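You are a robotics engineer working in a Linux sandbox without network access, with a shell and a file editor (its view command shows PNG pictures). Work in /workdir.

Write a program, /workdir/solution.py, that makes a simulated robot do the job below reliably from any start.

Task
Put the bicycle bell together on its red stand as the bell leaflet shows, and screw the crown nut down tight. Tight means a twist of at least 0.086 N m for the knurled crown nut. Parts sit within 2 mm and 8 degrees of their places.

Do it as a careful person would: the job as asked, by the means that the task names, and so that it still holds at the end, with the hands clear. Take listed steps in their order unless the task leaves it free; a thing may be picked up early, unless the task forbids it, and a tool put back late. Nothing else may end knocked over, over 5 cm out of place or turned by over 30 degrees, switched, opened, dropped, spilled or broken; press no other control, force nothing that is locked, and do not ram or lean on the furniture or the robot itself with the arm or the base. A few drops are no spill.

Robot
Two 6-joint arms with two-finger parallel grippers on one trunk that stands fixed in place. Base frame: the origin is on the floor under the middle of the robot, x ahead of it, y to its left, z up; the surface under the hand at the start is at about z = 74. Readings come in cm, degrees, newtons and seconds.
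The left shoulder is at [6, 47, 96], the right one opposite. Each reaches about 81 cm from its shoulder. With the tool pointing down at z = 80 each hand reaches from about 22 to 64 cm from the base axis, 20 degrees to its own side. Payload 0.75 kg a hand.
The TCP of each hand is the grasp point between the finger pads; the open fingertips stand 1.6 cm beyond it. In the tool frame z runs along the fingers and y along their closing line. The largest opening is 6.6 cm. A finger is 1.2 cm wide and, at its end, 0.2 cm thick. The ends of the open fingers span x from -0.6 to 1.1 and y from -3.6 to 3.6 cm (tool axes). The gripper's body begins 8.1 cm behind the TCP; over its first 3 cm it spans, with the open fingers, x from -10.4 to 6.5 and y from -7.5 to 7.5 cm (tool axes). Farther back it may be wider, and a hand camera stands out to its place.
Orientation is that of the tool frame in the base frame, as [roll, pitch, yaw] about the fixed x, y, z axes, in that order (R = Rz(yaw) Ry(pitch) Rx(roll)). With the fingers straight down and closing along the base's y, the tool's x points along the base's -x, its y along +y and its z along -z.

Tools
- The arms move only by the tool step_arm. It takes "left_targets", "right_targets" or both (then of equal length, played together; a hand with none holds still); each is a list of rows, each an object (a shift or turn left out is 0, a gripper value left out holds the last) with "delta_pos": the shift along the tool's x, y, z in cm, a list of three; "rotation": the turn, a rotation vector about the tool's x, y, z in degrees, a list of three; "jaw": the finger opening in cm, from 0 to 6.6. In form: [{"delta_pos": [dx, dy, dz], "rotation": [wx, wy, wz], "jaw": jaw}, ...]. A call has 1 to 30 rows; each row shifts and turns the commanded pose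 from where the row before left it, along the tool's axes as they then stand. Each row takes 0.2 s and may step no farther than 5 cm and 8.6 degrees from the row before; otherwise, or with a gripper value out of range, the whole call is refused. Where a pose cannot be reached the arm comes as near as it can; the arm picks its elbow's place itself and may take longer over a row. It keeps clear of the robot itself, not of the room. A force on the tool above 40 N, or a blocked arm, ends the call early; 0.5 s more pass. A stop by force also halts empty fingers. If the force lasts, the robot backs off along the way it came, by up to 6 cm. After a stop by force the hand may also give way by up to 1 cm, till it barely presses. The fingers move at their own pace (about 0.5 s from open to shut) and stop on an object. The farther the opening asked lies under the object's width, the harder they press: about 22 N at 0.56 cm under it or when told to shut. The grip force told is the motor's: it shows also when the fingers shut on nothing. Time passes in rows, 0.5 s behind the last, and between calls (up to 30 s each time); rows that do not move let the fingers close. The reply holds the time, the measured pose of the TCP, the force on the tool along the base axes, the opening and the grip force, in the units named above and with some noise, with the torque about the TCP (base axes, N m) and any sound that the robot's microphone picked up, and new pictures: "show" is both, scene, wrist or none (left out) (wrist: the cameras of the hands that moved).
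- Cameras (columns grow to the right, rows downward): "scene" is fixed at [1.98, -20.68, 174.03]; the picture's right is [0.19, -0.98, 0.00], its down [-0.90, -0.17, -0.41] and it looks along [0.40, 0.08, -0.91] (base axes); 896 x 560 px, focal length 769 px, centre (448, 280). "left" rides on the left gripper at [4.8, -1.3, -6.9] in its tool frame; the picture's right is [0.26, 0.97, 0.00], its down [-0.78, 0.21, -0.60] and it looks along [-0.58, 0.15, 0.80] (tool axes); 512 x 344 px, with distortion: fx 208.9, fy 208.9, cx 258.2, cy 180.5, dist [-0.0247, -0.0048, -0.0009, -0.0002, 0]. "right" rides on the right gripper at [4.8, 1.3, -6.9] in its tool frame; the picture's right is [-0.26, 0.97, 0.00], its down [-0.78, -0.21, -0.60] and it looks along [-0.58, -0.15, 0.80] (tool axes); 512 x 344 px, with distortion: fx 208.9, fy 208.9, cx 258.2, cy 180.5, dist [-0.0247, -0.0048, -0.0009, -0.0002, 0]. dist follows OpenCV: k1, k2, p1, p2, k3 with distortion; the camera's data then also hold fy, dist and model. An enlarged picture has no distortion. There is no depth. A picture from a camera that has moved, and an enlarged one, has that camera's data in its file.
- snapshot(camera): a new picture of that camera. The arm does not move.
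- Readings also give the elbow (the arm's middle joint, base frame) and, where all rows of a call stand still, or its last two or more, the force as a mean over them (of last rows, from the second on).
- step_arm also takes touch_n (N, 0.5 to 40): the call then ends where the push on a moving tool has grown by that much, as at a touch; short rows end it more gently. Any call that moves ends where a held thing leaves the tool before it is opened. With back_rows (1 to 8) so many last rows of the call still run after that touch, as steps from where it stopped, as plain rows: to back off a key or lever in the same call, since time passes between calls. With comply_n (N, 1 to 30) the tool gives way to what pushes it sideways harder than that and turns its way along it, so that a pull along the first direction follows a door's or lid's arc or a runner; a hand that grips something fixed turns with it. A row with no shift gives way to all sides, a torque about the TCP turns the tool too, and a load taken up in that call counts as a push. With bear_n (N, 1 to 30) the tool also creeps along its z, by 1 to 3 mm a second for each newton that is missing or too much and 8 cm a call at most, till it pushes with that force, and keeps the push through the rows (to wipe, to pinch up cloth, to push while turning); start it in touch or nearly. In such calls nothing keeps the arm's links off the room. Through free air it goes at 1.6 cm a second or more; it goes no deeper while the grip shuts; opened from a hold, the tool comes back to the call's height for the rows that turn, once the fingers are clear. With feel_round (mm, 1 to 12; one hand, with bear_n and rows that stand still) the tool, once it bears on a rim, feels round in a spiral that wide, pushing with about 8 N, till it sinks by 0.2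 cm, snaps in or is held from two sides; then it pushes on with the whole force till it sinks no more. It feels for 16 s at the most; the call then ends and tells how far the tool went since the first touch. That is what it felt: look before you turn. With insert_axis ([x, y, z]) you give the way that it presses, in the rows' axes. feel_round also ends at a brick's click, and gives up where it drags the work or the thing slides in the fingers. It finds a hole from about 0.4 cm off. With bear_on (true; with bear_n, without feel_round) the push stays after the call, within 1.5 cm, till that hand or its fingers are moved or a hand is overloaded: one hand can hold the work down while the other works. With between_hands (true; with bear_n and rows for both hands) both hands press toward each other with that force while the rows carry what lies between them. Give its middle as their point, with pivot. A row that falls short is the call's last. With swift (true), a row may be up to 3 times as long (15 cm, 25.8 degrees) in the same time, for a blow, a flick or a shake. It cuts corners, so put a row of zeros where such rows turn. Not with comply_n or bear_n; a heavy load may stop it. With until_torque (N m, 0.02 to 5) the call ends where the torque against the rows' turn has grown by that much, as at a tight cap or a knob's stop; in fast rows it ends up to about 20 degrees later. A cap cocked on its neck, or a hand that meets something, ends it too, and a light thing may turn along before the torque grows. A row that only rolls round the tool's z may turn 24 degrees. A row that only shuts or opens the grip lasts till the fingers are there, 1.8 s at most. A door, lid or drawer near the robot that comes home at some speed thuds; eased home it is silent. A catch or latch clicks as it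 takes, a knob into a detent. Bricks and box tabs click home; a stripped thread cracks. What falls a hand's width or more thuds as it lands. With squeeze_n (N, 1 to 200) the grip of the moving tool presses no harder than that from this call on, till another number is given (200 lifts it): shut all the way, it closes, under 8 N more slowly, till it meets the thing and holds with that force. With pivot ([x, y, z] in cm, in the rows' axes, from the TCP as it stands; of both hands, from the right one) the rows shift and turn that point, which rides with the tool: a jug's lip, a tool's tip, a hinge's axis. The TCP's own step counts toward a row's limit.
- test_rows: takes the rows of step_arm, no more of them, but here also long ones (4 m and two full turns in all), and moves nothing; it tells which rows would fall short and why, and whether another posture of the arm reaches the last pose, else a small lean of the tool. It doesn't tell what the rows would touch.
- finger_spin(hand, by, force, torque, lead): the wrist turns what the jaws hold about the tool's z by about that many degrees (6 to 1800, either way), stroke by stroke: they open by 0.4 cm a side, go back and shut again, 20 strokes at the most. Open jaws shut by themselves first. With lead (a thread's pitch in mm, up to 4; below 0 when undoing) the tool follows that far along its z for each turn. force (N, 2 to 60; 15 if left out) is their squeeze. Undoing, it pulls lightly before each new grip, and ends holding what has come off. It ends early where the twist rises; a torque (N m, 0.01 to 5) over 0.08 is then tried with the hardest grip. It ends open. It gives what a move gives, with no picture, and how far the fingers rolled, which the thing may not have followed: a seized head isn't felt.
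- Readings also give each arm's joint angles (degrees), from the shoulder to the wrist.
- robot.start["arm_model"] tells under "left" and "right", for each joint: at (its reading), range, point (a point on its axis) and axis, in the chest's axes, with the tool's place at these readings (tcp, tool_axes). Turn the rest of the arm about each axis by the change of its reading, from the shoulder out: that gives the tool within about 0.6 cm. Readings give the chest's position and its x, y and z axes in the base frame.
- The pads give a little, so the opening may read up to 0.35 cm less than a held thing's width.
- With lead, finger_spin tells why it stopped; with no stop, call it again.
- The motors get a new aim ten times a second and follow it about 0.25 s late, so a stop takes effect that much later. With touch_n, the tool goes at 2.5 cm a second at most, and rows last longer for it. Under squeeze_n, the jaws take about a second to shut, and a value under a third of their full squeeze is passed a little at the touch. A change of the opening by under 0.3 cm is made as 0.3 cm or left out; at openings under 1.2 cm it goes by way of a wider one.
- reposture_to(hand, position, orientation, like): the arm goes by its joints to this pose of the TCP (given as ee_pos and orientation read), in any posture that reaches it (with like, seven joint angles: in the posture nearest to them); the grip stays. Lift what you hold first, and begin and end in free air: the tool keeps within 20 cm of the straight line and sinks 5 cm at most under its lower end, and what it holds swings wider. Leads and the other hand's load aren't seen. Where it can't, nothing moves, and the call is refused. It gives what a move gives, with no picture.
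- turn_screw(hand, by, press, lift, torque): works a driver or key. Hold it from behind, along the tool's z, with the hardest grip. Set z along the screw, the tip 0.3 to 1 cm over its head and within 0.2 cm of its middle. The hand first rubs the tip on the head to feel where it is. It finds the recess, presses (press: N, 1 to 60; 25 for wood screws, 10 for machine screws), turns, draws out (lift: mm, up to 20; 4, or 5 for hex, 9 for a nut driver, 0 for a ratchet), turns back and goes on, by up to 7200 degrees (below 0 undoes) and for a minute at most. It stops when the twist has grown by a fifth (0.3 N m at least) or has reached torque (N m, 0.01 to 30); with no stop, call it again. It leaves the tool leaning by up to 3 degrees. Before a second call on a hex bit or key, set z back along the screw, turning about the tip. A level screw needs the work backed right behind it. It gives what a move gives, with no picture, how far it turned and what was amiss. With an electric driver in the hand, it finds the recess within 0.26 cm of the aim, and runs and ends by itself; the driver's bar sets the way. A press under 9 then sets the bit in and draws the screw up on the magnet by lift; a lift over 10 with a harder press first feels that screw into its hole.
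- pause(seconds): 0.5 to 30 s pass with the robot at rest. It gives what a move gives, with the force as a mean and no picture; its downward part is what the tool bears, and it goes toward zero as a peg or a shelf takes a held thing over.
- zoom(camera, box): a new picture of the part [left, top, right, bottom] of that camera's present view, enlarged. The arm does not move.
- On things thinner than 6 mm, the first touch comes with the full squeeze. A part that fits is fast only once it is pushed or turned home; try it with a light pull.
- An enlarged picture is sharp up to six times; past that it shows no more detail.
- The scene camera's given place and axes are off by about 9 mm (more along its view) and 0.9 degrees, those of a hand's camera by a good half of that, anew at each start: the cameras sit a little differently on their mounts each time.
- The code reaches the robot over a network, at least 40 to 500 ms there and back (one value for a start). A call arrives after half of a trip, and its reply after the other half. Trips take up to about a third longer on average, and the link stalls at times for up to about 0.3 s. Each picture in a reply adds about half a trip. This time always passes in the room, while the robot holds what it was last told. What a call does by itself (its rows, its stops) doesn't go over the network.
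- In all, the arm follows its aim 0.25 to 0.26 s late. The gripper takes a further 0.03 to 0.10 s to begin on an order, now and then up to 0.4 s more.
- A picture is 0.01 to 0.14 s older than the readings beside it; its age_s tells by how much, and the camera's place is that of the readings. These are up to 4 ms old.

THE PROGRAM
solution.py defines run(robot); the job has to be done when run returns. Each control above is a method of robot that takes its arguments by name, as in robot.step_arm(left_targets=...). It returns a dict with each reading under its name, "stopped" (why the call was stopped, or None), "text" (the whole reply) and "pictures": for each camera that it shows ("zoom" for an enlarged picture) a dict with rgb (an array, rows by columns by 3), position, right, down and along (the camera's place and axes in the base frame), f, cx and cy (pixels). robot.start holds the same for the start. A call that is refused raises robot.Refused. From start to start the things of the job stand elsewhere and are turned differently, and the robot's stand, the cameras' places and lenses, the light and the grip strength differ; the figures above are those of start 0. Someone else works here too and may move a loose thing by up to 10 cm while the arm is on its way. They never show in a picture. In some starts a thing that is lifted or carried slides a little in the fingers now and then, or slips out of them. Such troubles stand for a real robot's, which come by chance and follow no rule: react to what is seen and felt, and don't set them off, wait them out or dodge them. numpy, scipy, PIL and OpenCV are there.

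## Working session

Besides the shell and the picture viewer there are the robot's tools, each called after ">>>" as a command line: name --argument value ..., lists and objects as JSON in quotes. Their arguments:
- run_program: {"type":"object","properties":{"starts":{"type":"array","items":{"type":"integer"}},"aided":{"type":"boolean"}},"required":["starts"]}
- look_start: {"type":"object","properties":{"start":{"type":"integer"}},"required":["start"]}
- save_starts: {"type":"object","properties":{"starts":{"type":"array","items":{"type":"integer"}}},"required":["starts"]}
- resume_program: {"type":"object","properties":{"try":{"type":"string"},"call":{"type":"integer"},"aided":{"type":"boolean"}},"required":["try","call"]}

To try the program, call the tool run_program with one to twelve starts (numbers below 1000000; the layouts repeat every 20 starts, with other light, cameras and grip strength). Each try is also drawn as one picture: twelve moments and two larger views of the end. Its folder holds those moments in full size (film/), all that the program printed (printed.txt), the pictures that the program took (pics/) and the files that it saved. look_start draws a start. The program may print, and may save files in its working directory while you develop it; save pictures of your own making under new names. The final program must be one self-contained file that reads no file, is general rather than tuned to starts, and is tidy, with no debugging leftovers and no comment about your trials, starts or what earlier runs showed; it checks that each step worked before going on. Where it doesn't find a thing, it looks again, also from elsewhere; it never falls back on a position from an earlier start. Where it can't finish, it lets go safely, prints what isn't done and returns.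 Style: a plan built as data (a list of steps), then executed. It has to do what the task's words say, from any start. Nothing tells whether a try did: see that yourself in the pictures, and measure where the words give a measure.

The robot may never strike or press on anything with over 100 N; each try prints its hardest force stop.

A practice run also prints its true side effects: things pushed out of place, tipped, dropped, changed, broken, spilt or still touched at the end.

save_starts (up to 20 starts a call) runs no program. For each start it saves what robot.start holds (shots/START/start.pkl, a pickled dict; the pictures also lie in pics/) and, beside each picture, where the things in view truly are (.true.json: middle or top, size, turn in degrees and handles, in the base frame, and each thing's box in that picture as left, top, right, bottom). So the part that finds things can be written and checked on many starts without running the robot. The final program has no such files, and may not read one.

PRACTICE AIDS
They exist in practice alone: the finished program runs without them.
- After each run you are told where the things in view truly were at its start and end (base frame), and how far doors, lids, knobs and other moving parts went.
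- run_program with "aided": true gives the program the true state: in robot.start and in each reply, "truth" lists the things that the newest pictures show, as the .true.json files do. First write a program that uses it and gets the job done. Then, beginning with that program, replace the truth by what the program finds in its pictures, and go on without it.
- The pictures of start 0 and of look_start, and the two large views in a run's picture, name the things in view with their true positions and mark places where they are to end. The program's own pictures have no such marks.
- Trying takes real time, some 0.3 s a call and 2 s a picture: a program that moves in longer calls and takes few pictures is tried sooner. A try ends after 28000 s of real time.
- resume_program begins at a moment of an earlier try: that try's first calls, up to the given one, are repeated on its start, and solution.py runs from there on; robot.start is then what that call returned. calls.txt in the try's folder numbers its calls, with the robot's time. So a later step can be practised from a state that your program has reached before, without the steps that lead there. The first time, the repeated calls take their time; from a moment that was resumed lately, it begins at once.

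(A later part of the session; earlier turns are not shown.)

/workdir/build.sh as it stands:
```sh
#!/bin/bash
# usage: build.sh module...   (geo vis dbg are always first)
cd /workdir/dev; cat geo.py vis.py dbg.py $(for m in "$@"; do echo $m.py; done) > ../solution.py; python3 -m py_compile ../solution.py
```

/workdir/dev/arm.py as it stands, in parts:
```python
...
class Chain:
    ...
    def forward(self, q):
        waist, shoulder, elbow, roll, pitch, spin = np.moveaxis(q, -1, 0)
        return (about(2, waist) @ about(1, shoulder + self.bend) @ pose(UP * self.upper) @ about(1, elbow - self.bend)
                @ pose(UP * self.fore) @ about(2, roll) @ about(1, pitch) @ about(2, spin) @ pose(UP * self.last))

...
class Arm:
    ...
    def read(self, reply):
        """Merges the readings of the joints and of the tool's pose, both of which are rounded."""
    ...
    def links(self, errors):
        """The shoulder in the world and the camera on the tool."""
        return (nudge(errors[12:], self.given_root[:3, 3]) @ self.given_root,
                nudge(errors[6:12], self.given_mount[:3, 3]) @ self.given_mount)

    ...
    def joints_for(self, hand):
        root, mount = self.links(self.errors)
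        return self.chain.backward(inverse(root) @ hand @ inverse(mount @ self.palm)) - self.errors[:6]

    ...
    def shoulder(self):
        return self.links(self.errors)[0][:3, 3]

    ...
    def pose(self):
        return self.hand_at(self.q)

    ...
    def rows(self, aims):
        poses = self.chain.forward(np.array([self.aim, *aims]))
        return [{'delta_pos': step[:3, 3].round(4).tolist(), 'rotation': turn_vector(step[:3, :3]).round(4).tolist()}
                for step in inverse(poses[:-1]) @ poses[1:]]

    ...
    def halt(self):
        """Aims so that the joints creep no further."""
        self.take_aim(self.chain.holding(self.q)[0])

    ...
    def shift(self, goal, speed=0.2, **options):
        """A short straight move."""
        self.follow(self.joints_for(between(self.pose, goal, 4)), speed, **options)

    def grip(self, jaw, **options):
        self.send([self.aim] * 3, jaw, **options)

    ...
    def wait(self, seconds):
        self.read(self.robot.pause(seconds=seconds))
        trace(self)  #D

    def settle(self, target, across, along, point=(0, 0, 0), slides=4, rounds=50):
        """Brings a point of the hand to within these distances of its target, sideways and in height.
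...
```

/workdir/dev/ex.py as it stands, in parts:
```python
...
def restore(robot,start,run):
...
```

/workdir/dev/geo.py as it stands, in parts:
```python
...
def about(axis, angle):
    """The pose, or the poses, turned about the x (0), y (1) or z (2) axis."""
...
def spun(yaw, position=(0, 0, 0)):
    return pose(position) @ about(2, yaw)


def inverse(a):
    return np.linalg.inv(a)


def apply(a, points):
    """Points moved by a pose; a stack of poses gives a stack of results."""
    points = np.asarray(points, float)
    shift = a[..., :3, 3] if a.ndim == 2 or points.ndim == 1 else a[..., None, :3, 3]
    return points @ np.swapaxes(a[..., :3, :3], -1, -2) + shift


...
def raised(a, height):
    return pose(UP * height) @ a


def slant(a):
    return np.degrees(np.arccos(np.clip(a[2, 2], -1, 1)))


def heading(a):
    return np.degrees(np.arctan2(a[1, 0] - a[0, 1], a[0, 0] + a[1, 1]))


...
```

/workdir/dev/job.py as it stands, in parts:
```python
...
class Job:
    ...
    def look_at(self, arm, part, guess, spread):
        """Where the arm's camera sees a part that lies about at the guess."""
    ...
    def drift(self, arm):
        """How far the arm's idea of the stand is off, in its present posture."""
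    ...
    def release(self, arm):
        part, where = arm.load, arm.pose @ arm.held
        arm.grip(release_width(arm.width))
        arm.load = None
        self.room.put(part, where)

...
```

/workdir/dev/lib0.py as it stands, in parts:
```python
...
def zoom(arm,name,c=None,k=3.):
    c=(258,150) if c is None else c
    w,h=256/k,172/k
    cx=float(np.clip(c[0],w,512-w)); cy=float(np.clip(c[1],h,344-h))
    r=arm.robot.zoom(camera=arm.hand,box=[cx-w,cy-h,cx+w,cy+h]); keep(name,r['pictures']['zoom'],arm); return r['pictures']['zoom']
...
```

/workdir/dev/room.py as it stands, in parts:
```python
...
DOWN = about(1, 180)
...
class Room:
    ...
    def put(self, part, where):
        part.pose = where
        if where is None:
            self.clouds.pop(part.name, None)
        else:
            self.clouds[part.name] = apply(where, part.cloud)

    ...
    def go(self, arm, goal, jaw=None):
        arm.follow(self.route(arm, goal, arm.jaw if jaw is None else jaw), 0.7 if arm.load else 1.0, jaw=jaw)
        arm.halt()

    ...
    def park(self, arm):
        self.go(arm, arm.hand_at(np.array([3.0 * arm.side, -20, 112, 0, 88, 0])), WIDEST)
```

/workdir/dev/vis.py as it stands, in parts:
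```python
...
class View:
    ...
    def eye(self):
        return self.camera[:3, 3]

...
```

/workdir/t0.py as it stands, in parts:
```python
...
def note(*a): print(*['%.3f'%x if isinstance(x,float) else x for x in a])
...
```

```bash
cd /workdir && cat dev/room.py dev/cal.py dev/job.py
```

```text
# ---------------------------------------------------------------- keeping clear

DOWN = about(1, 180)
ATTITUDES = np.array([about(2, yaw) @ about(1, pitch) @ about(0, roll) @ DOWN for yaw in range(0, 360, 15)
                      for pitch in range(-45, 46, 9) for roll in range(-30, 31, 10)])


def floor(points, margin=0.1):
    x, y = points[..., 0], points[..., 1]
    on_board = (x > BOARD[0] - margin) & (x < BOARD[1] + margin) & (y > BOARD[2] - margin) & (y < BOARD[3] + margin)
    return np.where(on_board, 0.0, TABLE)


class Room:
    """What the hands have to keep clear of, as named clouds of points."""

    def __init__(self):
        self.clouds = {'base': BASE.cloud(0.14), 'stand': (FOOT + CRADLE + HANDLEBAR).cloud(0.5),
                       'supports': SUPPORTS.cloud(0.3), 'surroundings': SURROUNDINGS.cloud(2.0)}

    def put(self, part, where):
        part.pose = where
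        if where is None:
            self.clouds.pop(part.name, None)
        else:
            self.clouds[part.name] = apply(where, part.cloud)

    def points(self, skip=()):
        return np.concatenate([cloud for name, cloud in self.clouds.items() if name not in skip])

    def clearance(self, hands, narrow, wide, skip=()):
        """For each pose of the hand, how near the gripper comes to anything."""
        corners = apply(hands, gripper_corners(wide))
        points = self.points(skip)
        points = points[np.linalg.norm(points - hands[:, :3, 3].mean(0), axis=1) < 22 + np.ptp(hands[:, :3, 3], axis=0).max()]
        nearest = np.min(corners[..., 2] - floor(corners, 0.3) - np.repeat([0, 0.5], [16, 8]), axis=1)
        return np.minimum(nearest, gripper_distance(apply(inverse(hands), points), narrow, wide).min(1, initial=9))

    def load_clearance(self, hands, load, skip=()):
        """For each pose of the hand, how near the points that it carries come to anything."""
        points = apply(hands, load)
        distance = cKDTree(self.points(skip)).query(points, distance_upper_bound=3)[0]
        return np.minimum(distance, points[..., 2] - floor(points)).min(1)

    def route(self, arm, goal, jaw):
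        """Joint angles that lead to the goal, rising as little as keeps the hand and its load clear."""
        start, best = arm.pose, (-np.inf, None)
        for rise in (0, 2, 4, 7, 11, 16):
            ends = []
            for end in (start, goal):
                height = min(rise, max(20 - end[2, 3], 0))
                inward = unit((arm.shoulder - end[:3, 3]) * (1, 1, 0)) * max(height - 4, 0) * 0.4
                ends.append(arm.joints_for(between(end, pose(UP * height + inward) @ end, 4)))
            count = int(np.abs(ends[1][-1] - ends[0][-1]).max() / 4) + 6
            path = np.r_[ends[0], np.linspace(ends[0][-1], ends[1][-1], count), ends[1][::-1], arm.joints_for(goal)[None]]
            hands = arm.hand_at(path)
            room = self.clearance(hands, min(jaw, arm.jaw), max(jaw, arm.jaw))
            if arm.load:
                room = np.minimum(room, self.load_clearance(hands, apply(arm.held, arm.load.cloud[::6])))
            away = np.minimum(*(np.linalg.norm(hands[:, :3, 3] - end[:3, 3], axis=1) + least
                                for end, least in ((start, min(room[0], 0.4) - 0.2), (goal, min(room[-1], 0.4) - 0.2))))
            spare = np.min(room - np.minimum(away * np.where(away > 0, 0.4, 1), 2.0)) - 3 * np.any(path[:, 2] < 16)
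            if spare > best[0]:
                best = spare, path
            if spare >= 0:
                break
        return best[1]

    def go(self, arm, goal, jaw=None):
        arm.follow(self.route(arm, goal, arm.jaw if jaw is None else jaw), 0.7 if arm.load else 1.0, jaw=jaw)
        arm.halt()

    def vantage(self, arm, point, distance, cost, margin=1.5):
        """The cheapest free pose from which the camera sees the point between the open fingers."""
        eye = inverse(arm.palm)[:3, 3]
        hands = pose(point) @ ATTITUDES @ pose(-eye - distance * unit((0.6, 0, 0.9) - eye))
        joints = arm.joints_for(hands)
        allowed = arm.chain.allows(joints)
        hands, joints = hands[allowed], joints[allowed]
        order = np.argsort(cost(unit(apply(hands, eye) - point), joints))
        for first in range(0, len(order), 20):
            batch = hands[order[first:first + 20]]
            free = batch[self.clearance(batch, WIDEST, WIDEST) > margin]
            if len(free):
                return free[0]
        return None

    def park(self, arm):
        self.go(arm, arm.hand_at(np.array([3.0 * arm.side, -20, 112, 0, 88, 0])), WIDEST)


# ---------------------------------------------------------------- calibration

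# Views of the stand: its distance from the camera, and the wrist's three angles.
STAND_VIEWS = ((25, 0, 70, 0), (22, 0, 50, -50), (21, 25, 75, -110), (20, 0, 75, -160), (20, -25, 60, -60), (19, 0, 35, 20),
               (19, 25, 65, 70), (18, -15, 70, 150), (30, 0, 100, 90))


def red_patches(view):
    """The places where the stand may be, by the red patches of a picture, the likeliest first."""
    red, green, blue = cv2.GaussianBlur(view.rgb, (0, 0), 1.5).astype(float).transpose(2, 0, 1) + 4
    mask = (red > 1.55 * green) & (red - green > 3.5 * (green - blue)) & (red > 35)
    mask = cv2.morphologyEx(mask.astype(np.uint8), cv2.MORPH_CLOSE, np.ones((11, 11), np.uint8))
    found = []
    for contour in cv2.findContours(mask, cv2.RETR_EXTERNAL, cv2.CHAIN_APPROX_SIMPLE)[0]:
        flat = view.on_level(contour[:, 0], 1.7)[:, :2].astype(np.float32)
        middle, size, _ = cv2.minAreaRect(flat)
        found.append((np.linalg.norm(np.sort(size) - (10, 14)), np.array([*middle, 0])))
    return [place for misfit, place in sorted(found, key=lambda item: item[0])[:3] if misfit < 9
            and np.linalg.norm(place) < 25]


def place_overhead(robot):
    """The pose of the scene camera in the world, or None if it doesn't show the stand."""
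    camera = pose(-WORKPLACE) @ camera_pose(robot.start['pictures']['scene'])
    for place in red_patches(enlarge(robot, 'scene', camera, np.zeros(3), 45)):
        view = enlarge(robot, 'scene', camera, place + 4 * UP, 18)
        match = best_fit(view, STAND, pose(place), np.diag([0.6, 0.6, 0.8, 0.6, 0.6, 1]) ** 2, 0.45, 6, pivot=place + 4 * UP)
        note('overhead', place, match.score, gap(match.pose, pose(), np.zeros(3)))  #D
        view.n = 0; show(view, STAND.at(match.pose), 'stand %.2f' % match.score)  #D
        if match.score > 0.35:
            return inverse(match.pose) @ camera
    return None


def find_stand(arm, room):
    """Looks down at the table till the stand is recognised, and ties the arm to it."""
    for waist, shoulder, elbow, pitch in ((-57, 25, 55, 108), (-45, 20, 62, 115), (-35, 15, 70, 105), (-45, 5, 80, 85)):
        arm.follow([np.array([waist * arm.side, shoulder, elbow, 0, pitch, 0])], jaw=WIDEST)
        arm.halt()
        wide = arm.picture(apply(arm.camera_at(arm.q), (0, 0, 30)), 60)
        for place in red_patches(wide):
            view = arm.picture(place + 4 * UP, 24)
            match = best_fit(view, STAND, pose(place), np.diag([0.6, 0.6, 1, 3, 3, 3]) ** 2, 0.5, 8, cover=view.fingers,
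                             pivot=place + 4 * UP)
            note('stand?', place, match.score)  #D
            if match.score > 0.38:
                arm.learn(view, match, BELL)
                return
    raise Setback('the red stand was not found')


def see_stand(arm, cover=None, span=13, tries=6):
    view = arm.picture(BELL - 2.5 * UP, span)
    cover = view.fingers if cover is None else view.fingers + cover
    return view, best_fit(view, STAND, pose(), arm.doubt(arm.q, BELL), 0.45, tries, cover=cover, pivot=BELL)


def calibrate(arm, room):
    find_stand(arm, room)
    for distance, roll, pitch, spin in STAND_VIEWS:
        wish = np.array([roll * arm.side, pitch, spin * arm.side])
        goal = room.vantage(arm, BELL - 2 * UP, distance, lambda _, q: np.linalg.norm((q[:, 3:] - wish) * (1, 1, 0.5), axis=1), 3)
        if goal is not None:
            room.go(arm, goal)
            view, match = see_stand(arm)
            show(view, STAND.at(match.pose), 'stand %.2f' % match.score)  #D
            if match.score > 0.38:
                arm.learn(view, match, BELL)
    if len(arm.sightings) < 6:
        raise Setback('the stand was not seen well enough')


def find_fingertips(arm, room):
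    """Measures where the fingers are from the camera, with the bare board behind them."""
    for y in (17, 10, 22):
        room.go(arm, room.vantage(arm, np.array([-3.0, y * arm.side, 0]), 17, lambda sight, q: np.abs(q[:, 5]) / 200 - sight[:, 2]))
        seen = []
        for jaw in (2.0, WIDEST):
            arm.grip(jaw)
            view = arm.picture(apply(arm.pose, (-0.6, 0, -0.8)), 6.5 if jaw > 3 else 4)
            seen.append((view, arm.jaw))
        step, covariance = np.zeros(6), np.diag([0.4, 0.4, 0.5, 0.6, 0.6, 0.6]) ** 2
        scores = []
        for view, jaw in seen[::-1] + seen:
            view.camera = inverse(arm.palm)
            belief = Belief(nudge(step, np.zeros(3)), covariance)
            match = best_fit(view, fingers(jaw, 2), belief.pose, covariance + 1e-5 * np.eye(6), 0.8, 6)
            scores.append(match.score)
            belief.take(match, 1e-5 * np.eye(6))
            step, covariance = gap(belief.pose, pose(), np.zeros(3)), belief.covariance
            show(view, fingers(jaw, 2).at(belief.pose), 'fingers %.2f' % match.score)  #D
        note('fingers', step, scores)  #D
        if min(scores[2:]) > 0.65:
            arm.palm = arm.palm @ belief.pose
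            return
    raise Setback('the fingertips were not seen well enough')


# ---------------------------------------------------------------- handling the parts

SQUEEZE = 10
OPENING, NARROWEST = 0.6, 1.25


def crowding(clearance):
    return np.inf if clearance < 0.04 else (max(0.3 - clearance, 0) / 0.2) ** 2


def release_width(width):
    return min(max(width + OPENING, NARROWEST), WIDEST)


class Job:
    def __init__(self, robot):
        self.robot, self.room, self.parts = robot, Room(), make_parts()
        self.arms = [Arm(robot, hand) for hand in ('left', 'right')]
        self.active, self.fitted = None, []
        for part in self.parts.values():
            self.room.put(part, part.pose)

    def use(self, arm):
        """Only one arm is over the table at a time."""
        if self.active not in (None, arm):
            self.room.park(self.active)
        self.active = arm

    # Planning

    def seat(self, step):
        if step.name == 'spring':
            ear, stud = apply(self.parts['lever'].pose, (*EAR_PIN, 0)), np.array([*SPRING_PIN, 0])
            x, y, _ = stud - ear
            return spun(np.degrees(np.arctan2(y, x)), (ear + stud) * (0.5, 0.5, 0) + UP * step.place[2])
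        if step.base:
            rotor = spun(wrap(heading(self.parts[step.base].pose) - 90, 180))
            return pose(apply(rotor, step.place))
        return spun(step.yaw, step.place)

    def letting_go(self, hand, width, part, heights):
        """The cost of letting go at this pose of the hand or a little higher, and how much higher."""
        clearances = self.room.clearance(pose(np.outer(heights, UP)) @ hand, width, release_width(width), [part.name])
        return min((crowding(clearance) + 4 * height, height) for clearance, height in zip(clearances, heights))

    def best_grip(self, arm, part, targets, heights, limit=20.0):
        """The cheapest way for an arm to take a part to one of the targets: cost, grip's number and target."""
        holding = arm.load is part
        grips, widths = (inverse(arm.held)[None], [arm.width]) if holding else (part.grips, part.widths)
        placing = targets[:, None] @ grips
        costs = arm.strain(placing) + (arm.obliquity(placing) / 20) ** 2
        if not holding:
            costs += part.costs + 0.6 * arm.strain(part.pose @ grips)
        best, picks, places = (limit, None, None), {}, {}
        for target, grip in zip(*np.unravel_index(np.argsort(costs, axis=None), costs.shape)):
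            cost, width, hand = costs[target, grip], widths[grip], placing[target, grip]
            if cost >= best[0]:
                break
            if grip not in picks:
                picks[grip] = 0 if holding else crowding(self.room.clearance(
                    part.pose @ grips[grip, None], width, release_width(width + 0.3), [part.name])[0])
            if cost + picks[grip] < best[0]:
                key = tuple(np.round(hand[:3], 2).ravel())
                if key not in places:
                    places[key] = self.letting_go(hand, width, part, heights)[0]
                best = min(best, (cost + picks[grip] + places[key], grip, targets[target]), key=lambda way: way[0])
        return best

    # Looking

    def cover(self, view, but=None, drift=pose()):
        """All that may hide a thing in a picture."""
        near = [part.mesh.at(part.pose) for part in self.fitted if part is not but]
        meshes = [view.fingers, join([STAND, *near]).at(drift)]
        if self.active.load not in (None, but):
            meshes.append(self.active.load.mesh.at(view.hand @ self.active.held))
        return join(meshes)

    def look_at(self, arm, part, guess, spread):
        """Where the arm's camera sees a part that lies about at the guess."""
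        middle = apply(guess, part.middle)
        view = arm.picture(middle, 2.1 * part.radius + 4 * spread[0])
        covariance = np.diag(spread) ** 2 + WOBBLE
        match = best_fit(view, part.mesh, guess, covariance, 0.5, 4, cover=self.cover(view, part), pivot=middle)
        show(view, part.mesh.at(match.pose), '%s %.2f' % (part.name, match.score), view.fingers)  #D
        note('look', part.name, match.score, gap(match.pose, guess, middle))  #D
        return match

    def check_load(self, arm):
        """Measures how the part lies in the fingers."""
        part = arm.load
        view = arm.picture(apply(arm.pose @ arm.held, part.middle), 2.1 * part.radius + 0.6)
        view.camera = inverse(arm.palm)
        for spread in ((0.06, 0.04, 0.06, 2, 3, 2), (0.25, 0.1, 0.25, 6, 15, 8)):
            match = best_fit(view, part.mesh, arm.held, np.diag(spread) ** 2, 0.55, 3, cover=fingers(arm.jaw), pivot=np.zeros(3))
            if match.score > 0.4:
                break
        show(view, part.mesh.at(match.pose), 'held %.2f' % match.score, fingers(arm.jaw))  #D
        note('held', part.name, match.score, gap(match.pose, arm.held, np.zeros(3)), 'jaw', arm.jaw, arm.reply[arm.hand + '_grip_force'])  #D
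        if match.score > 0.25:
            arm.held = match.pose

    def drift(self, arm):
        """How far the arm's idea of the stand is off, in its present posture."""
        view = arm.picture(BELL - 0.8 * UP, 7.5)
        covariance = arm.doubt(arm.q, BELL) + 2 * WOBBLE
        match = best_fit(view, STAND, pose(), covariance, 0.5, 3, cover=self.cover(view), pivot=BELL)
        show(view, STAND.at(match.pose), 'stand %.2f' % match.score, self.cover(view))  #D
        note('drift', match.score, match.count, gap(match.pose, pose(), BELL))  #D
        return match.pose if match.score > 0.3 else pose()

    # Acting

    def pick(self, arm, part, grip):
        self.use(arm)
        hand, width = part.grips[grip], part.widths[grip]
        _LOG['tag'] = 'pick ' + part.name  #D
        self.room.go(arm, raised(part.pose @ hand, 3.0), WIDEST)
        seen = self.look_at(arm, part, part.pose, (0.2, 0.2, 0.1, 0.5, 0.5, 4)).pose
        arm.shift(raised(seen @ hand, 0.45), jaw=release_width(width + 0.3))
        arm.halt()
        seen = self.look_at(arm, part, seen, (0.05, 0.05, 0.05, 0.3, 0.3, 1)).pose
        arm.settle(seen @ hand, 0.07, 0.05)
        arm.held = inverse(arm.pose) @ seen
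        arm.grip(0, squeeze_n=SQUEEZE)
        arm.wait(1.0)
        note('gripped', part.name, arm.jaw, width, arm.reply[arm.hand + '_grip_force'], gap(inverse(arm.pose) @ seen, arm.held, np.zeros(3)))  #D
        arm.load, arm.width = part, width
        self.room.put(part, None)
        self.check_load(arm)  #D
        arm.shift(raised(arm.pose, 2.0), 0.15)
        arm.halt()
        self.check_load(arm)

    def release(self, arm):
        part, where = arm.load, arm.pose @ arm.held
        arm.grip(release_width(arm.width))
        arm.load = None
        self.room.put(part, where)

    def insert(self, arm, step):
        part = arm.load
        _LOG['tag'] = 'insert ' + part.name  #D
        targets = self.seat(step) @ about(2, all_round(part.turns))
        cost, _, target = self.best_grip(arm, part, targets, step.heights, 40)
        note('insert', part.name, cost)  #D
        above = np.array(step.tips) - apply(target, part.mouth)[2]
        self.room.go(arm, raised(target @ inverse(arm.held), above[0] + 0.8))
        drift = self.drift(arm)
        self.check_load(arm)
        goal, mouth = drift @ target @ inverse(arm.held), apply(arm.held, part.mouth)
        height = self.letting_go(target @ inverse(arm.held), arm.width, part, step.heights)[1]
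        note('q', arm.q, 'oblique', arm.obliquity(goal), 'release', height)  #D
        for tip in above:
            arm.settle(raised(goal, tip + 0.25), 0.04 if tip == above[-1] else 0.1, 0.1, mouth)
            self.drift(arm); arm.picture(apply(arm.pose, mouth), 3)  #D
            arm.settle(raised(goal, tip - 0.25), 0.06 if tip == above[-1] else 0.15, 0.06, mouth, slides=0 if tip == above[-1] else 2)
        held = arm.held; self.check_load(arm); arm.held = held  #D
        if step.name == 'nut': return  #D
        arm.settle(raised(goal, height), 0.15, 0.08, mouth, slides=2, rounds=15)
        held = arm.held; self.check_load(arm); arm.held = held  #D
        self.release(arm)
        arm.picture(apply(target, part.middle), 2.1 * part.radius + 1)  #D
        arm.shift(raised(arm.pose, max(10.5 - arm.pose[2, 3], 1.5)), 0.25)
        self.room.put(part, target)
        self.fitted.append(part)

    def inspect(self, arm, part):
        _LOG['tag'] = 'inspect ' + part.name  #D
        middle = apply(part.pose, part.middle)
        side = unit(middle * (1, 1, 0))
        self.room.go(arm, self.room.vantage(arm, middle, 14, lambda sight, q: 6 * np.abs(sight[:, 2] - 0.72) - 0.7 * sight @ side
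                                            + np.abs(q - arm.q).max(1) / 90), WIDEST)
        drift = self.drift(arm)
        match = self.look_at(arm, part, drift @ part.pose, (0.04, 0.04, 0.12, 2, 2, 5))
        where = inverse(drift) @ match.pose
        note('INSPECT', part.name, match.score, gap(where, part.pose, part.pose[:3, 3]))  #D
        self.room.put(part, where)


class Step:
    """A part, its place and yaw, the heights of the pin ends that its mouth has to pass, and how far it may drop."""

    def __init__(self, name, place, tips, yaw=0.0, base=None, drop=0.3):
        self.name, self.place, self.tips, self.yaw, self.base = name, np.array(place, float), tips, yaw, base
        self.heights = np.linspace(0.08, drop, 4)


PLAN = [
    Step('lever', (*LEVER_PIN, PLATE), [7.08], yaw=-136.3),
    Step('spring', (0, 0, 6.45), [7.07], base='lever'),
    Step('gear', (*GEAR_PIN, PLATE), [7.08], yaw=8.2, drop=0.5),
    Step('pinion', (0, 0, 6.49), [9.7, 8.75], yaw=12.9, drop=1.2),
    Step('rotor', (0, 0, 7.11), [9.7, 8.75], yaw=90, drop=0.6),
    Step('first ring', (0, 1.5, 7.36), [7.96], base='rotor'),
    Step('second ring', (0, -1.5, 7.36), [7.96], base='rotor'),
    Step('dome', (0, 0, 6.75), [9.7], drop=0.5),
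    Step('nut', (0, 0, 9.4), [9.7]),
]
```

```bash
cd /workdir && cat dev/e14.py dev/ex.py dev/e15.py dev/e16.py; cat t0.py tools.py m.py sh.py fake.py
```

```text
def tiles(robot):
    out=[]
    for v0 in (140,280):
        for u0 in (150,374,598):
            p=robot.zoom(camera='scene',box=[u0,v0,u0+224,v0+140])['pictures']['zoom']; out.append(p)
    return out
def from_truth(part,t,S):
    off={'lever':46.3}.get(part.name,0)
    c=apply(spun(-off),part.cloud); c=(c.min(0)+c.max(0))/2
    w=pose(np.array(t['centre'])-S)@spun(t['yaw'])@pose(-c)@spun(-off)
    w[2,3]=floor(w[:3,3]) if w[2,3]<.5 else .9
    return w
NAMES={'thumb lever':'lever','return spring':'spring','chrome dome':'dome','knurled crown nut':'nut'}
def truth(job):
    T={t['name']:t for t in job.robot.start['truth']+job.robot.step_arm(left_targets=[{}],show='scene')['truth']}
    S=np.array(T['bell stand']['centre'])*(1,1,0)+(0,0,74.9)
    for k,n in NAMES.items():
        if k in T and job.parts[n] not in job.fitted: job.room.put(job.parts[n],from_truth(job.parts[n],T[k],S))
    return T,S
def run(robot):
    job=Job(robot)
    for a in job.arms: a.halt(); job.room.park(a)
    truth(job)
    for a in job.arms:
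        _LOG['tag']='cal'; job.use(a); calibrate(a,job.room); note(a.errors); find_fingertips(a,job.room)
    for step in PLAN:
        part=job.parts[step.name]
        try:
            targets=job.seat(step)@about(2,all_round(part.turns))
            ways=[(*job.best_grip(a,part,targets,step.heights),a) for a in job.arms]
            note('=====',step.name,[w[0] for w in ways])
            cost,grip,_,arm=min(ways,key=lambda w:w[0])
            if grip is None: continue
            job.pick(arm,part,grip); job.insert(arm,step)
            if step.name=='nut':
                pickle.dump([(a.errors,a.covariance,a.palm,a.held,a.aim,a.load is not None) for a in job.arms],open('state.pkl','wb')); break
            job.inspect(arm,part)
        except Setback as e:
            note('SETBACK',str(e)); print('setback',step.name,str(e)[:100])
            if arm.load: job.release(arm)
            arm.shift(raised(arm.pose,3))
def tiles(robot):
    out=[]
    for v0 in (140,280):
        for u0 in (150,374,598):
            p=robot.zoom(camera='scene',box=[u0,v0,u0+224,v0+140])['pictures']['zoom']; out.append(p)
    return out
def from_truth(part,t,S):
    off={'lever':46.3}.get(part.name,0)
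    c=apply(spun(-off),part.cloud); c=(c.min(0)+c.max(0))/2
    w=pose(np.array(t['centre'])-S)@spun(t['yaw'])@pose(-c)@spun(-off)
    w[2,3]=floor(w[:3,3]) if w[2,3]<.5 else .9
    return w
NAMES={'thumb lever':'lever','return spring':'spring','chrome dome':'dome','knurled crown nut':'nut'}
def truth(job):
    T={t['name']:t for t in job.robot.start['truth']+job.robot.step_arm(left_targets=[{}],show='scene')['truth']}
    S=np.array(T['bell stand']['centre'])*(1,1,0)+(0,0,74.9)
    for k,n in NAMES.items():
        if k in T and job.parts[n] not in job.fitted: job.room.put(job.parts[n],from_truth(job.parts[n],T[k],S))
    return T,S

def restore(robot,start,run):
    class R: pass
    R.start=pickle.load(open('/workdir/shots/%d/start.pkl'%start,'rb'))
    job=Job(R); job.robot=robot; r=robot.pause(seconds=.5)
    for a,(e,c,p,h,aim,ld) in zip(job.arms,pickle.load(open('/workdir/runs/%s/state.pkl'%run,'rb'))):
        a.robot=robot; a.errors,a.covariance,a.palm,a.held,a.aim=e,c,p,h,aim; a.read(r)
        if ld: a.load=job.parts['nut']; a.width=1.6; job.active=a
    for step in PLAN[:-1]:
        p=job.parts[step.name]; job.room.put(p,job.seat(step)); job.fitted.append(p)
    return job
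def tr(r,*names):
    for t in r.get('truth',[]):
        if any(n in t['name'] for n in names): note('      truth',{k:v for k,v in t.items() if k not in('box','size')})
def nutlook(job,arm,z):
    nut=job.parts['nut']; d=job.drift(arm)
    best=max((job.look_at(arm,nut,d@spun(y,(0,0,z)),(.02,.02,.15,1,1,5)) for y in (0,)),key=lambda m:m.score)
    w=inverse(d)@best.pose; note('NUT',w[:3,3],heading(w),slant(w),best.score); return w,d
def run(robot):
    job=restore(robot,1,'019_start1'); arm=job.active; nut=arm.load
    tr(robot.snapshot(camera='right'),'')
    g=arm.pose; mouth=apply(arm.held,nut.mouth); note('z',apply(g,mouth))
    for k in range(1,4):
        arm.settle(raised(g,-.12*k),.06,.03,mouth,slides=0,rounds=10); job.check_load(arm); note('z',apply(arm.pose@arm.held,nut.mouth),arm.reply['right_contact_force'])
    job.release(arm); arm.shift(raised(arm.pose,2)); job.room.put(nut,pose((0,0,9.4))); job.fitted.append(nut)
    job.inspect(arm,nut); tr(robot.snapshot(camera='right'),'nut')
    arm=job.arms[0]; job.use(arm); z=nut.pose[2,3]
    root,mount=arm.links(arm.errors); tool=inverse(mount@arm.palm); note('tool in hand',tool[:3,3],turn_vector(tool[:3,:3]))
    out=np.degrees(np.arctan2(-arm.shoulder[1],-arm.shoulder[0]))
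    def hand(z,tilt,spin): return pose((0,0,z))@about(2,out)@about(1,-tilt)@DOWN@about(2,spin)@pose((0,0,-1.6))@inverse(tool)
    for tilt in range(0,30):
        if arm.joints_for(hand(z+.25,tilt,0))[2]>42: break
    h=hand(z+.25,tilt,-45); note('tilt',tilt,arm.joints_for(h))
    job.room.go(arm,raised(h,2),2.6); w,d=nutlook(job,arm,z)
    arm.shift(raised(d@h,.3)); arm.settle(d@h,.05,.06)
    for k,by in enumerate((90,360,720,1800,1800)):
        q=arm.q; r=robot.finger_spin(hand='left',by=by,force=12,lead=.8,torque=.13); arm.read(r); note('SPIN',by,r['text'][:900].replace('\n',' | '))
        note('q',q,arm.q,gap(arm.pose,d@h,h[:3,3]),arm.jaw); arm.halt()
        w,d=nutlook(job,arm,z); z=w[2,3]; tr(robot.snapshot(camera='left'),'nut','dome')
        h=hand(z+.25,tilt,-45); arm.shift(d@h,.6,jaw=2.6); arm.settle(d@h,.06,.08)
    arm.shift(raised(arm.pose,3)); job.room.park(arm)
def run(robot):
    job=Job(robot)
    for a in job.arms: a.halt(); job.room.park(a)
    cam=place_overhead(robot)
    T={t['name']:t for t in robot.start['truth']+robot.snapshot(camera='scene')['truth']}
    out=[]
    for span,pts in ((27,[(x,y) for x in (-11,8) for y in (-24,13)]),(20,[(x,y) for x in (-13,-1,11) for y in (-29,-6,17)])):
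        for x,y in pts:
            v=enlarge(robot,'scene',cam,np.array([x,y,0.]),span)
            out.append(dict(png=cv2.imencode('.png',v.rgb)[1],f=v.f,cx=v.centre[0]+.5,cy=v.centre[1]+.5,camera=cam,span=span,at=(x,y)))
    pickle.dump((T,out),open('tiles.pkl','wb'))
import os,sys; sys.path.insert(0,'/workdir')
from m import *
os.makedirs('/tmp/w',exist_ok=True)
for f in ('dbg','arm','kit','room','cal','job'): exec(open('/workdir/dev/%s.py'%f).read())
def note(*a): print(*['%.3f'%x if isinstance(x,float) else x for x in a])
def show(*a): pass
P=make_parts()
def inhand(v):
    w=View(v.d,inverse(v.hand)@v.camera); w.n=v.n; w.jaw=v.jaw; return w
import pickle,sys,time,glob,os
exec(open('/workdir/dev/geo.py').read()); exec(open('/workdir/dev/vis.py').read())
np.set_printoptions(precision=3, suppress=True, linewidth=200)
from mont import mont
def loadviews(run):
    V={}
    for d in pickle.load(open(run+'/log.pkl','rb')):
        d['rgb']=cv2.imread(run+'/'+d['name']+'.png')[:,:,::-1].copy()
        U,_,W=np.linalg.svd(np.stack([d['right'],d['down'],d['along']],1))
        v=View(d,pose(d['position'],U@W)); v.d=d; v.read=v.camera.copy(); V[d['name']]=v
    return V
def overlay(v,mesh,cover=None,k=2,crop=None,text='',gain=1.):
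    im=cv2.resize(np.clip(v.rgb[:,:,::-1]*float(gain),0,255).astype(np.uint8),None,fx=k,fy=k,interpolation=cv2.INTER_CUBIC)
    P=v.outline(mesh,cover,4./k*1.5)[0]; uv=(v.project(P)[0]+.5)*k-.5
    for p in uv: cv2.circle(im,tuple(np.round(p*4).astype(int)),3,(0,255,0),-1,cv2.LINE_AA,2)
    if crop is not None:
        c=(uv.min(0)+uv.max(0))/2 if len(uv) else np.array(im.shape[1::-1])/2
        im=cv2.getRectSubPix(im,crop,(float(c[0]),float(c[1])))
    cv2.putText(im,text,(4,16),0,.55,(0,255,255),1,cv2.LINE_AA)
    return im
def bundle(groups,build,par,free,widths=(3,2,1.5,1,1),prior=.1,cover=None):
    """groups: [views, pose, spread]; refines shape parameters and one pose for each group"""
    par=dict(par)
    for width in widths:
        M=build(par); Ms=[build({**par,k:par[k]+1e-4}) for k in free]
        n=len(free); H=np.eye(n)/prior**2; g=np.zeros(n); blocks=[]
        for G in groups:
            views,T,spread=G[:3]; A=[];B=[];W=[];Y=[]
            for v in views:
                P,N,w,e,sh=v.outline(M.at(T),cover(v) if cover else None,3.)
                if not len(P): continue
                off,cl=v.steps(P,N,int(3*width)+2); near=cl*np.exp(-.5*(off/width)**2); tot=near.sum(1)
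                R=v.rates(P,N,T[:3,3]); pt=lambda m:m.edges[e,0]*(1-sh[:,None])+m.edges[e,1]*sh[:,None]
                A.append(np.stack([np.sum(((pt(m)-pt(M))/1e-4)@T[:3,:3].T*R[:,:3],1) for m in Ms],1)); B.append(R*spread)
                W.append(w*tot/(tot+.25)); Y.append((near*off).sum(1)/(tot+1e-9))
            A,B,W,Y=map(np.concatenate,(A,B,W,Y)); C=np.linalg.inv((B.T*W)@B+np.eye(6)); AB=(A.T*W)@B
            H+=(A.T*W)@A-AB@C@AB.T; g+=A.T@(W*Y)-AB@C@(B.T@(W*Y)); blocks.append((C,AB,B.T@(W*Y)))
        d=np.linalg.solve(H,g)
        for k,x in zip(free,d): par[k]+=x
        for G,(C,AB,b) in zip(groups,blocks): G[1]=nudge(G[2]*(C@(b-AB.T@d)),G[1][:3,3])@G[1]
    sd=np.sqrt(np.diag(np.linalg.inv(H)))
    print(', '.join('%s=%.3f(%d)'%(k,par[k],s*1000) for k,s in zip(free,sd)))
    return par
def general(par,free,items,widths,verbose=True):
    """items: (view, build(par)->mesh in the view's world, cover(par) or None); free: {name: sigma}"""
    par=dict(par); p0=dict(par); keys=list(free); sg=np.array([free[k] for k in keys])
    for width in widths:
        H=np.diag(1/sg**2); g=np.array([p0[k]-par[k] for k in keys])/sg**2; sc=[]
        for v,build,cover,*dep in items:
            M=build(par); P,N,w,e,sh=v.outline(M,cover(par) if cover else None,3.)
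            if not len(P): continue
            off,cl=v.steps(P,N,int(2.5*width)+2); near=cl*np.exp(-.5*(off/width)**2); tot=near.sum(1)
            R=v.rates(P,N,np.zeros(3))[:,:3]; pt=lambda m:m.edges[e,0]*(1-sh[:,None])+m.edges[e,1]*sh[:,None]
            A=np.stack([np.sum((pt(build({**par,k:par[k]+1e-4}))-pt(M))/1e-4*R,1) if (not dep or dep[0](k)) else np.zeros(len(P)) for k in keys],1)
            W=w*tot/(tot+.25)/max(1,width/2)**2; Y=(near*off).sum(1)/(tot+1e-9)
            H+=(A.T*W)@A; g+=A.T@(W*Y); sc.append((w*near.max(1)).sum()/w.sum())
        for k,x in zip(keys,np.linalg.solve(H,g)): par[k]+=x
    sd=np.sqrt(np.diag(np.linalg.inv(H)))
    if verbose: print(np.round(sc,2)); print(', '.join('%s=%.3f(%d)'%(k,par[k],s*1000) for k,s in zip(keys,sd) if not k.startswith('_')))
    return par
def six(par,n): return np.array([par[n+str(i)] for i in range(6)])
def addsix(par,free,n,sg,val=np.zeros(6)):
    for i in range(6): par[n+str(i)]=val[i]; free[n+str(i)]=sg[i//3]
def stream(path):
    out=[]
    with open(path,'rb') as f:
        while True:
            try: out.append(pickle.load(f))
            except EOFError: return out
def views(run):
    V={}
    for d in stream(run+'/views.pkl'):
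        d['rgb']=cv2.imdecode(d['png'],1); v=View(d,d['camera']); v.d=d; v.n=d['n']; v.tag=d['tag']; v.q=d['q']; v.hand=d['hand']; v.jaw=d['jaw']; V[v.n]=v
    return V
from tools import *
def sheet(ims,cols,out='pics/a.png'):
    h,w=ims[0].shape[:2]; ims=list(ims)+[np.zeros_like(ims[0])]*(-len(ims)%cols)
    cv2.imwrite(out,np.vstack([np.hstack(ims[i:i+cols]) for i in range(0,len(ims),cols)]))
def lab(im,t):
    im=np.ascontiguousarray(im); cv2.putText(im,t,(4,16),0,.55,(0,255,255),1,cv2.LINE_AA); return im
def gam(im,g): return (255*(im/255.)**g).astype(np.uint8)
if __name__=='__main__':
    ims=[]
    for r in sys.argv[3:]:
        for v in views('runs/'+r).values():
            if v.tag in sys.argv[1].split(','): ims.append(lab(gam(v.rgb[:,:,::-1],float(sys.argv[2])),'%s %d %s'%(r,v.n,v.tag)))
    sheet(ims,4 if len(ims)>9 else 3)
def rect(v,T,ext,k=150,g=.7,step=.5):
    """picture of the plane z=0 of pose T; ext=(x0,x1,y0,y1)"""
    x0,x1,y0,y1=ext; X,Y=np.meshgrid(np.arange(x0,x1,1/k),np.arange(y1,y0,-1/k))
    uv=v.project(apply(T,np.stack([X,Y,0*X],-1).reshape(-1,3)))[0].reshape(*X.shape,2).astype(np.float32)
    im=gam(cv2.remap(v.rgb[:,:,::-1],uv,None,cv2.INTER_CUBIC),g)
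    for x in np.arange(np.ceil(x0/step)*step,x1,step):
        for y in np.arange(np.ceil(y0/step)*step,y1,step): cv2.drawMarker(im,(int((x-x0)*k),int((y1-y)*k)),(0,0,255) if x or y else (255,0,0),0,7)
        cv2.putText(im,'%g'%x,(int((x-x0)*k)-8,im.shape[0]-4),0,.4,(255,0,0))
    for y in np.arange(np.ceil(y0/step)*step,y1,step): cv2.putText(im,'%g'%y,(2,int((y1-y)*k)+4),0,.4,(255,0,0))
    return im
def tri(items):
    A=np.zeros((3,3)); b=np.zeros(3)
    for v,p in items:
        d=unit(v.rays(p)); M=np.eye(3)-np.outer(d,d); A+=M; b+=M@v.eye
    return np.linalg.solve(A,b)
# sheet of a run's s###.jpg overlays: sh.py run first last [cols] [scale]
import sys,cv2,numpy as np,glob
run=sys.argv[1]; F=sorted(glob.glob('runs/%s/s[0-9][0-9][0-9].jpg'%run))
idx=[]
for a in sys.argv[2].split(','):
    if '-' in a[1:]: i,j=a.split('-'); idx+=range(int(i),int(j)+1)
    else: idx.append(int(a))
cols=int(sys.argv[3]) if len(sys.argv)>3 else 4; w=int(sys.argv[4]) if len(sys.argv)>4 else 480
ims=[]
for i in idx:
    if i>len(F): break
    im=cv2.imread(F[i-1 if i>0 else i]); im=(255*(im/255.)**.75).astype(np.uint8); im=cv2.resize(im,(w,w*346//512),interpolation=cv2.INTER_AREA)
    cv2.putText(im,'s%d'%i,(4,im.shape[0]-6),0,.5,(255,255,0),1,cv2.LINE_AA); ims.append(im)
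ims+=[np.zeros_like(ims[0])]*(-len(ims)%cols)
cv2.imwrite('pics/a.png',np.vstack([np.hstack(ims[i:i+cols]) for i in range(0,len(ims),cols)])); print(len(F))
# planner check on the true layouts, with nominal calibration
import pickle,numpy as np,os,json,glob,sys,time
os.makedirs('/tmp/w',exist_ok=True); os.chdir('/tmp/w')
exec(open('/workdir/solution.py').read())
for s in map(int,sys.argv[1:]):
    class R: start=pickle.load(open('/workdir/shots/%d/start.pkl'%s,'rb'))
    T={}
    for f in sorted(glob.glob('/workdir/shots/%d/pics/*.true.json'%s)):
        d=json.load(open(f)); d=d if isinstance(d,list) else d.get('things',d)
        for t in d: T.setdefault(t['name'],t)
    S=np.array(T['bell stand']['centre'])*(1,1,0)+(0,0,74.9)
    job=Job(R)
    for a in job.arms: a.errors[12:15]=WORKPLACE-S
    for k,n in NAMES.items():
        if k in T: job.room.put(job.parts[n],from_truth(job.parts[n],T[k],S))
    print('start',s,S[:2])
    for step in PLAN:
        part=job.parts[step.name]; t=time.time()
        if part.pose is None: continue
        targets=job.seat(step)@about(2,all_round(part.turns))
        ways=[(*job.best_grip(a,part,targets,step.heights),a) for a in job.arms]
        cost,grip,tg,arm=min(ways,key=lambda w:w[0])
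        if grip is None: print('  ',step.name,'NONE %.1fs'%(time.time()-t))
        else:
            h=tg@part.grips[grip]
            print('   %-11s'%step.name,np.round([w[0] for w in ways],1),'w',part.widths[grip],'pick',arm.joints_for(part.pose@part.grips[grip]).round().astype(int),'place',arm.joints_for(h).round().astype(int),'obl %d tilt %d'%(arm.obliquity(h),180-slant(h)),np.round(job.letting_go(h,part.widths[grip],part,step.heights),2),'%.1fs'%(time.time()-t))
        job.room.put(part,targets[0])
```

```bash
cd /workdir && for s in 102 105 107 108 109 110 112 114 115 116 117 119; do echo == $s; grep overhead runs/022_start$s/log.txt; done; ls runs/022_start105 runs/022_start105/pics; cat runs/022_start105/calls.txt | tail -5
```

```text
== 102
[13 1] overhead [-0.414 -4.813  0.   ] 0.432 [ 0.816 -4.767 -0.901 -0.081 -0.21   0.016]
== 105
== 107
== 108
[11 0] overhead [-1.799  7.842  0.   ] 0.628 [-1.873  7.542  0.719  0.444  0.551  0.382]
== 109
[12 0] overhead [-3.202 -1.954  0.   ] 0.457 [-1.819 -2.947 -1.715  1.581  0.231  0.062]
== 110
[12 0] overhead [-2.612 -5.125  0.   ] 0.483 [-1.192 -5.239  1.634  0.677  0.93   0.06 ]
== 112
[12 0] overhead [-0.065  7.609  0.   ] 0.589 [ 0.481  7.846 -1.282  0.186 -0.145  0.074]
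== 114
[12 0] overhead [-6.075 -8.075  0.   ] 0.628 [-6.001 -8.176  0.15   0.305 -0.274  0.358]
== 115
[13 0] overhead [-1.163 -4.527  0.   ] 0.613 [-0.317 -4.15  -2.389 -0.189  0.423 -0.596]
== 116
[12 0] overhead [ 4.734 -1.042  0.   ] 0.671 [ 5.213 -0.854 -1.297 -1.04  -0.371  0.88 ]
== 117
== 119
[13 0] overhead [ 0.407 -5.403  0.   ] 0.571 [ 1.959 -5.449  1.587 -0.428  0.786 -0.544]
runs/022_start105:
calls.txt
film
film.png
pics
printed.txt
solution.py
trace.pkl

runs/022_start105/pics:
000_left.json
000_left.png
000_right.json
000_right.png
000_scene.json
000_scene.png
009_zoom.json
009_zoom.png
010_scene.json
010_scene.png
4 7.4 s reposture_to
5 11.8 s step_arm
6 12.8 s reposture_to
7 13.1 s zoom
8 13.5 s snapshotgrep: runs/022_start105/log.txt: No such file or directory
grep: runs/022_start107/log.txt: No such file or directory
grep: runs/022_start117/log.txt: No such file or directory
```

```bash
cd /workdir && python3 -c "
import cv2,numpy as np,glob
ims=[]
for s in (105,107,117,102):
    f=sorted(glob.glob('runs/022_start%d/pics/*zoom.png'%s))[0]; im=cv2.imread(f); print(im.shape); ims.append(cv2.resize(im,(640,400)))
cv2.imwrite('pics/a.png',np.vstack([np.hstack(ims[:2]),np.hstack(ims[2:])]))"
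```

```text
(560, 896, 3)
(560, 896, 3)
(560, 896, 3)
(560, 896, 3)
```

View /workdir/pics/a.png

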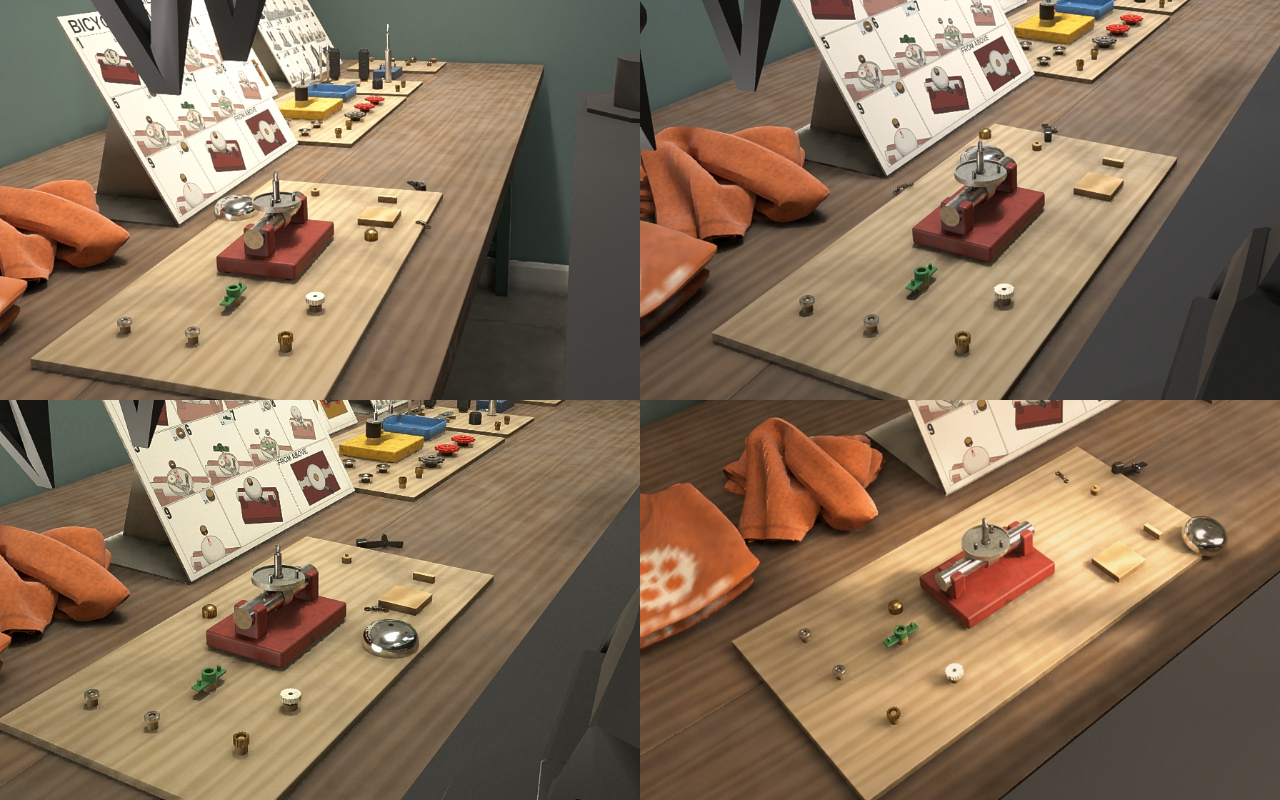

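```bash
cd /workdir && ls shots | tr '\n' ' '; python3 -c "
import json,glob,numpy as np,re
for f in sorted(glob.glob('shots/*/pics/000_scene.json'),key=lambda s:int(s.split('/')[1]))+sorted(glob.glob('runs/022*/pics/000_scene.json')):
    d=json.load(open(f)); print(f.split('/')[1],np.round(d['position'],0),np.round(d['along'],2),round(d.get('f',d.get('fx',0))))
"
```

```text
0 1 10 11 12 13 14 15 16 17 18 19 2 3 4 5 6 7 8 9 0 [  2. -21. 174.] [ 0.4   0.08 -0.91] 769
1 [  5.  70. 114.] [ 0.46 -0.84 -0.29] 769
2 [ -7.  42. 144.] [ 0.49 -0.59 -0.64] 769
3 [  6.  -2. 180.] [ 0.26  0.02 -0.96] 769
4 [  8.  67. 108.] [ 0.4  -0.89 -0.22] 769
5 [ 18.  73. 113.] [ 0.27 -0.92 -0.29] 769
6 [ 22. -25. 178.] [ 0.26  0.23 -0.94] 677
7 [ -0. -41. 206.] [ 0.31  0.33 -0.89] 769
8 [ 17. -28. 175.] [ 0.31  0.31 -0.9 ] 769
9 [  6.  65. 116.] [ 0.43 -0.83 -0.35] 769
10 [ 15. -17. 178.] [ 0.24  0.03 -0.97] 769
11 [  6. -23. 175.] [ 0.38  0.1  -0.92] 769
12 [ 11.  78. 110.] [ 0.29 -0.92 -0.28] 769
13 [  2.  68. 120.] [ 0.35 -0.84 -0.42] 769
14 [  9. -31. 176.] [ 0.32  0.13 -0.94] 769
15 [  9. -79. 145.] [ 0.47  0.65 -0.59] 769
16 [  9.  68. 115.] [ 0.4  -0.85 -0.35] 769
17 [  5.  74. 135.] [ 0.35 -0.74 -0.58] 769
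18 [ 12. -20. 179.] [ 0.2   0.01 -0.98] 769
19 [ 12.  66. 125.] [ 0.28 -0.84 -0.46] 769
022_start102 [-12.  37. 145.] [ 0.56 -0.52 -0.64] 769
022_start105 [ 18.  73. 108.] [ 0.28 -0.93 -0.23] 769
022_start107 [  2.  73. 118.] [ 0.37 -0.86 -0.36] 769
022_start108 [ 17. -22. 176.] [ 0.32  0.25 -0.91] 769
022_start109 [ 12.  74. 110.] [ 0.28 -0.93 -0.24] 769
022_start110 [ 10. -21. 176.] [ 0.32  0.08 -0.94] 769
022_start112 [ 13. -11. 179.] [ 0.21  0.04 -0.98] 678
022_start114 [  8. -31. 177.] [ 0.33  0.14 -0.93] 769
022_start115 [ 12. -21. 177.] [ 0.31  0.08 -0.95] 769
022_start116 [ 22. -31. 175.] [ 0.3   0.29 -0.91] 769
022_start117 [  2.  77. 115.] [ 0.48 -0.82 -0.31] 769
022_start119 [ 14.  -6. 180.] [ 0.28  0.01 -0.96] 540
```

```bash
cd /workdir
cat > dev/e17.py <<'E'
def nutlook(job,arm,z):
    nut=job.parts['nut']; d=job.drift(arm)
    best=max((job.look_at(arm,nut,d@spun(y,(0,0,z)),(.02,.02,.12,.5,.5,5)) for y in (0,)),key=lambda m:m.score)
    w=inverse(d)@best.pose; note('NUT',w[:3,3],heading(w),slant(w),best.score); return w,d
def state(arm,tag):
    r=arm.reply; z=(arm.chain.root@arm.chain.forward(arm.q))[:3,2]
    note(tag,'q6 %.2f lag %.2f twist %.3f'%(arm.q[5],arm.aim[5]-arm.q[5],z@r[arm.hand+'_moment']),'F',np.array(r[arm.hand+'_contact_force']),'jaw',arm.jaw,r[arm.hand+'_grip_force'],r['stopped'],[l for l in r['text'].split('\n') if 'sound' in l.lower() or 'crack' in l.lower()])
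def spin(arm,by,rate,**o):
    n=int(np.ceil(abs(by)/rate)); aims=arm.aim+np.outer(np.arange(1,n+1)/n*by,np.eye(6)[5])
    arm.read(arm.robot.step_arm(**{arm.hand+'_targets':[{'rotation':[0,0,by/n]}]*n},**o)); arm.aim=aims[-1]
    return arm.reply['stopped']
def run(robot):
    job=restore(robot,1,'019_start1'); arm=job.active; nut=arm.load
    g=arm.pose; mouth=apply(arm.held,nut.mouth)
    job.release(arm); arm.shift(raised(arm.pose,2)); job.room.put(nut,pose((0,0,9.4))); job.fitted.append(nut)
    z=9.4
    root,mount=arm.links(arm.errors); tool=inverse(mount@arm.palm)
    out=np.degrees(np.arctan2(-arm.shoulder[1],-arm.shoulder[0]))
    def hand(z,tilt,spin): return pose((0,0,z))@about(2,out)@about(1,-tilt)@DOWN@about(2,spin)@pose((0,0,-1.6))@inverse(tool)
    for tilt in range(0,30):
        if arm.joints_for(hand(z+.4,tilt,0))[2]>42: break
    h=hand(z+.4,tilt,-155); note('tilt',tilt,arm.joints_for(h))
    job.room.go(arm,raised(h,2),2.6); w,d=nutlook(job,arm,z)
    for k in range(10):
        z=w[2,3]; h=d@hand(z+.36,tilt,-155)
        if k==0: arm.shift(raised(h,.3))
        arm.settle(h,.06,.06); arm.halt()
        arm.grip(0,squeeze_n=10); arm.wait(1); state(arm,'gripped')
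        stop=None
        for j in range(4):
            stop=spin(arm,77,11,until_torque=.05); state(arm,' spun')
            if stop: break
        tr(robot.snapshot(camera=arm.hand),'nut')
        if stop:
            note(arm.reply['text'][:600]); arm.halt(); arm.wait(.5); state(arm,'halted')
            arm.grip(0,squeeze_n=200); state(arm,'hard')
            for j in range(22):
                spin(arm,1.5,.75); state(arm,'  more')
                if j%5==4: tr(robot.snapshot(camera=arm.hand),'nut','stand','dome')
            arm.halt(); state(arm,'halted')
        arm.grip(2.6); spin(arm,-155-arm.aim[5],22); arm.halt(); state(arm,'back')
        w,d=nutlook(job,arm,z); tr(robot.snapshot(camera=arm.hand),'nut','dome')
        if stop: break
    arm.shift(raised(arm.pose,3)); job.room.park(arm)
E
./build.sh arm kit room cal job ex e17
```

```text
(no output)
```

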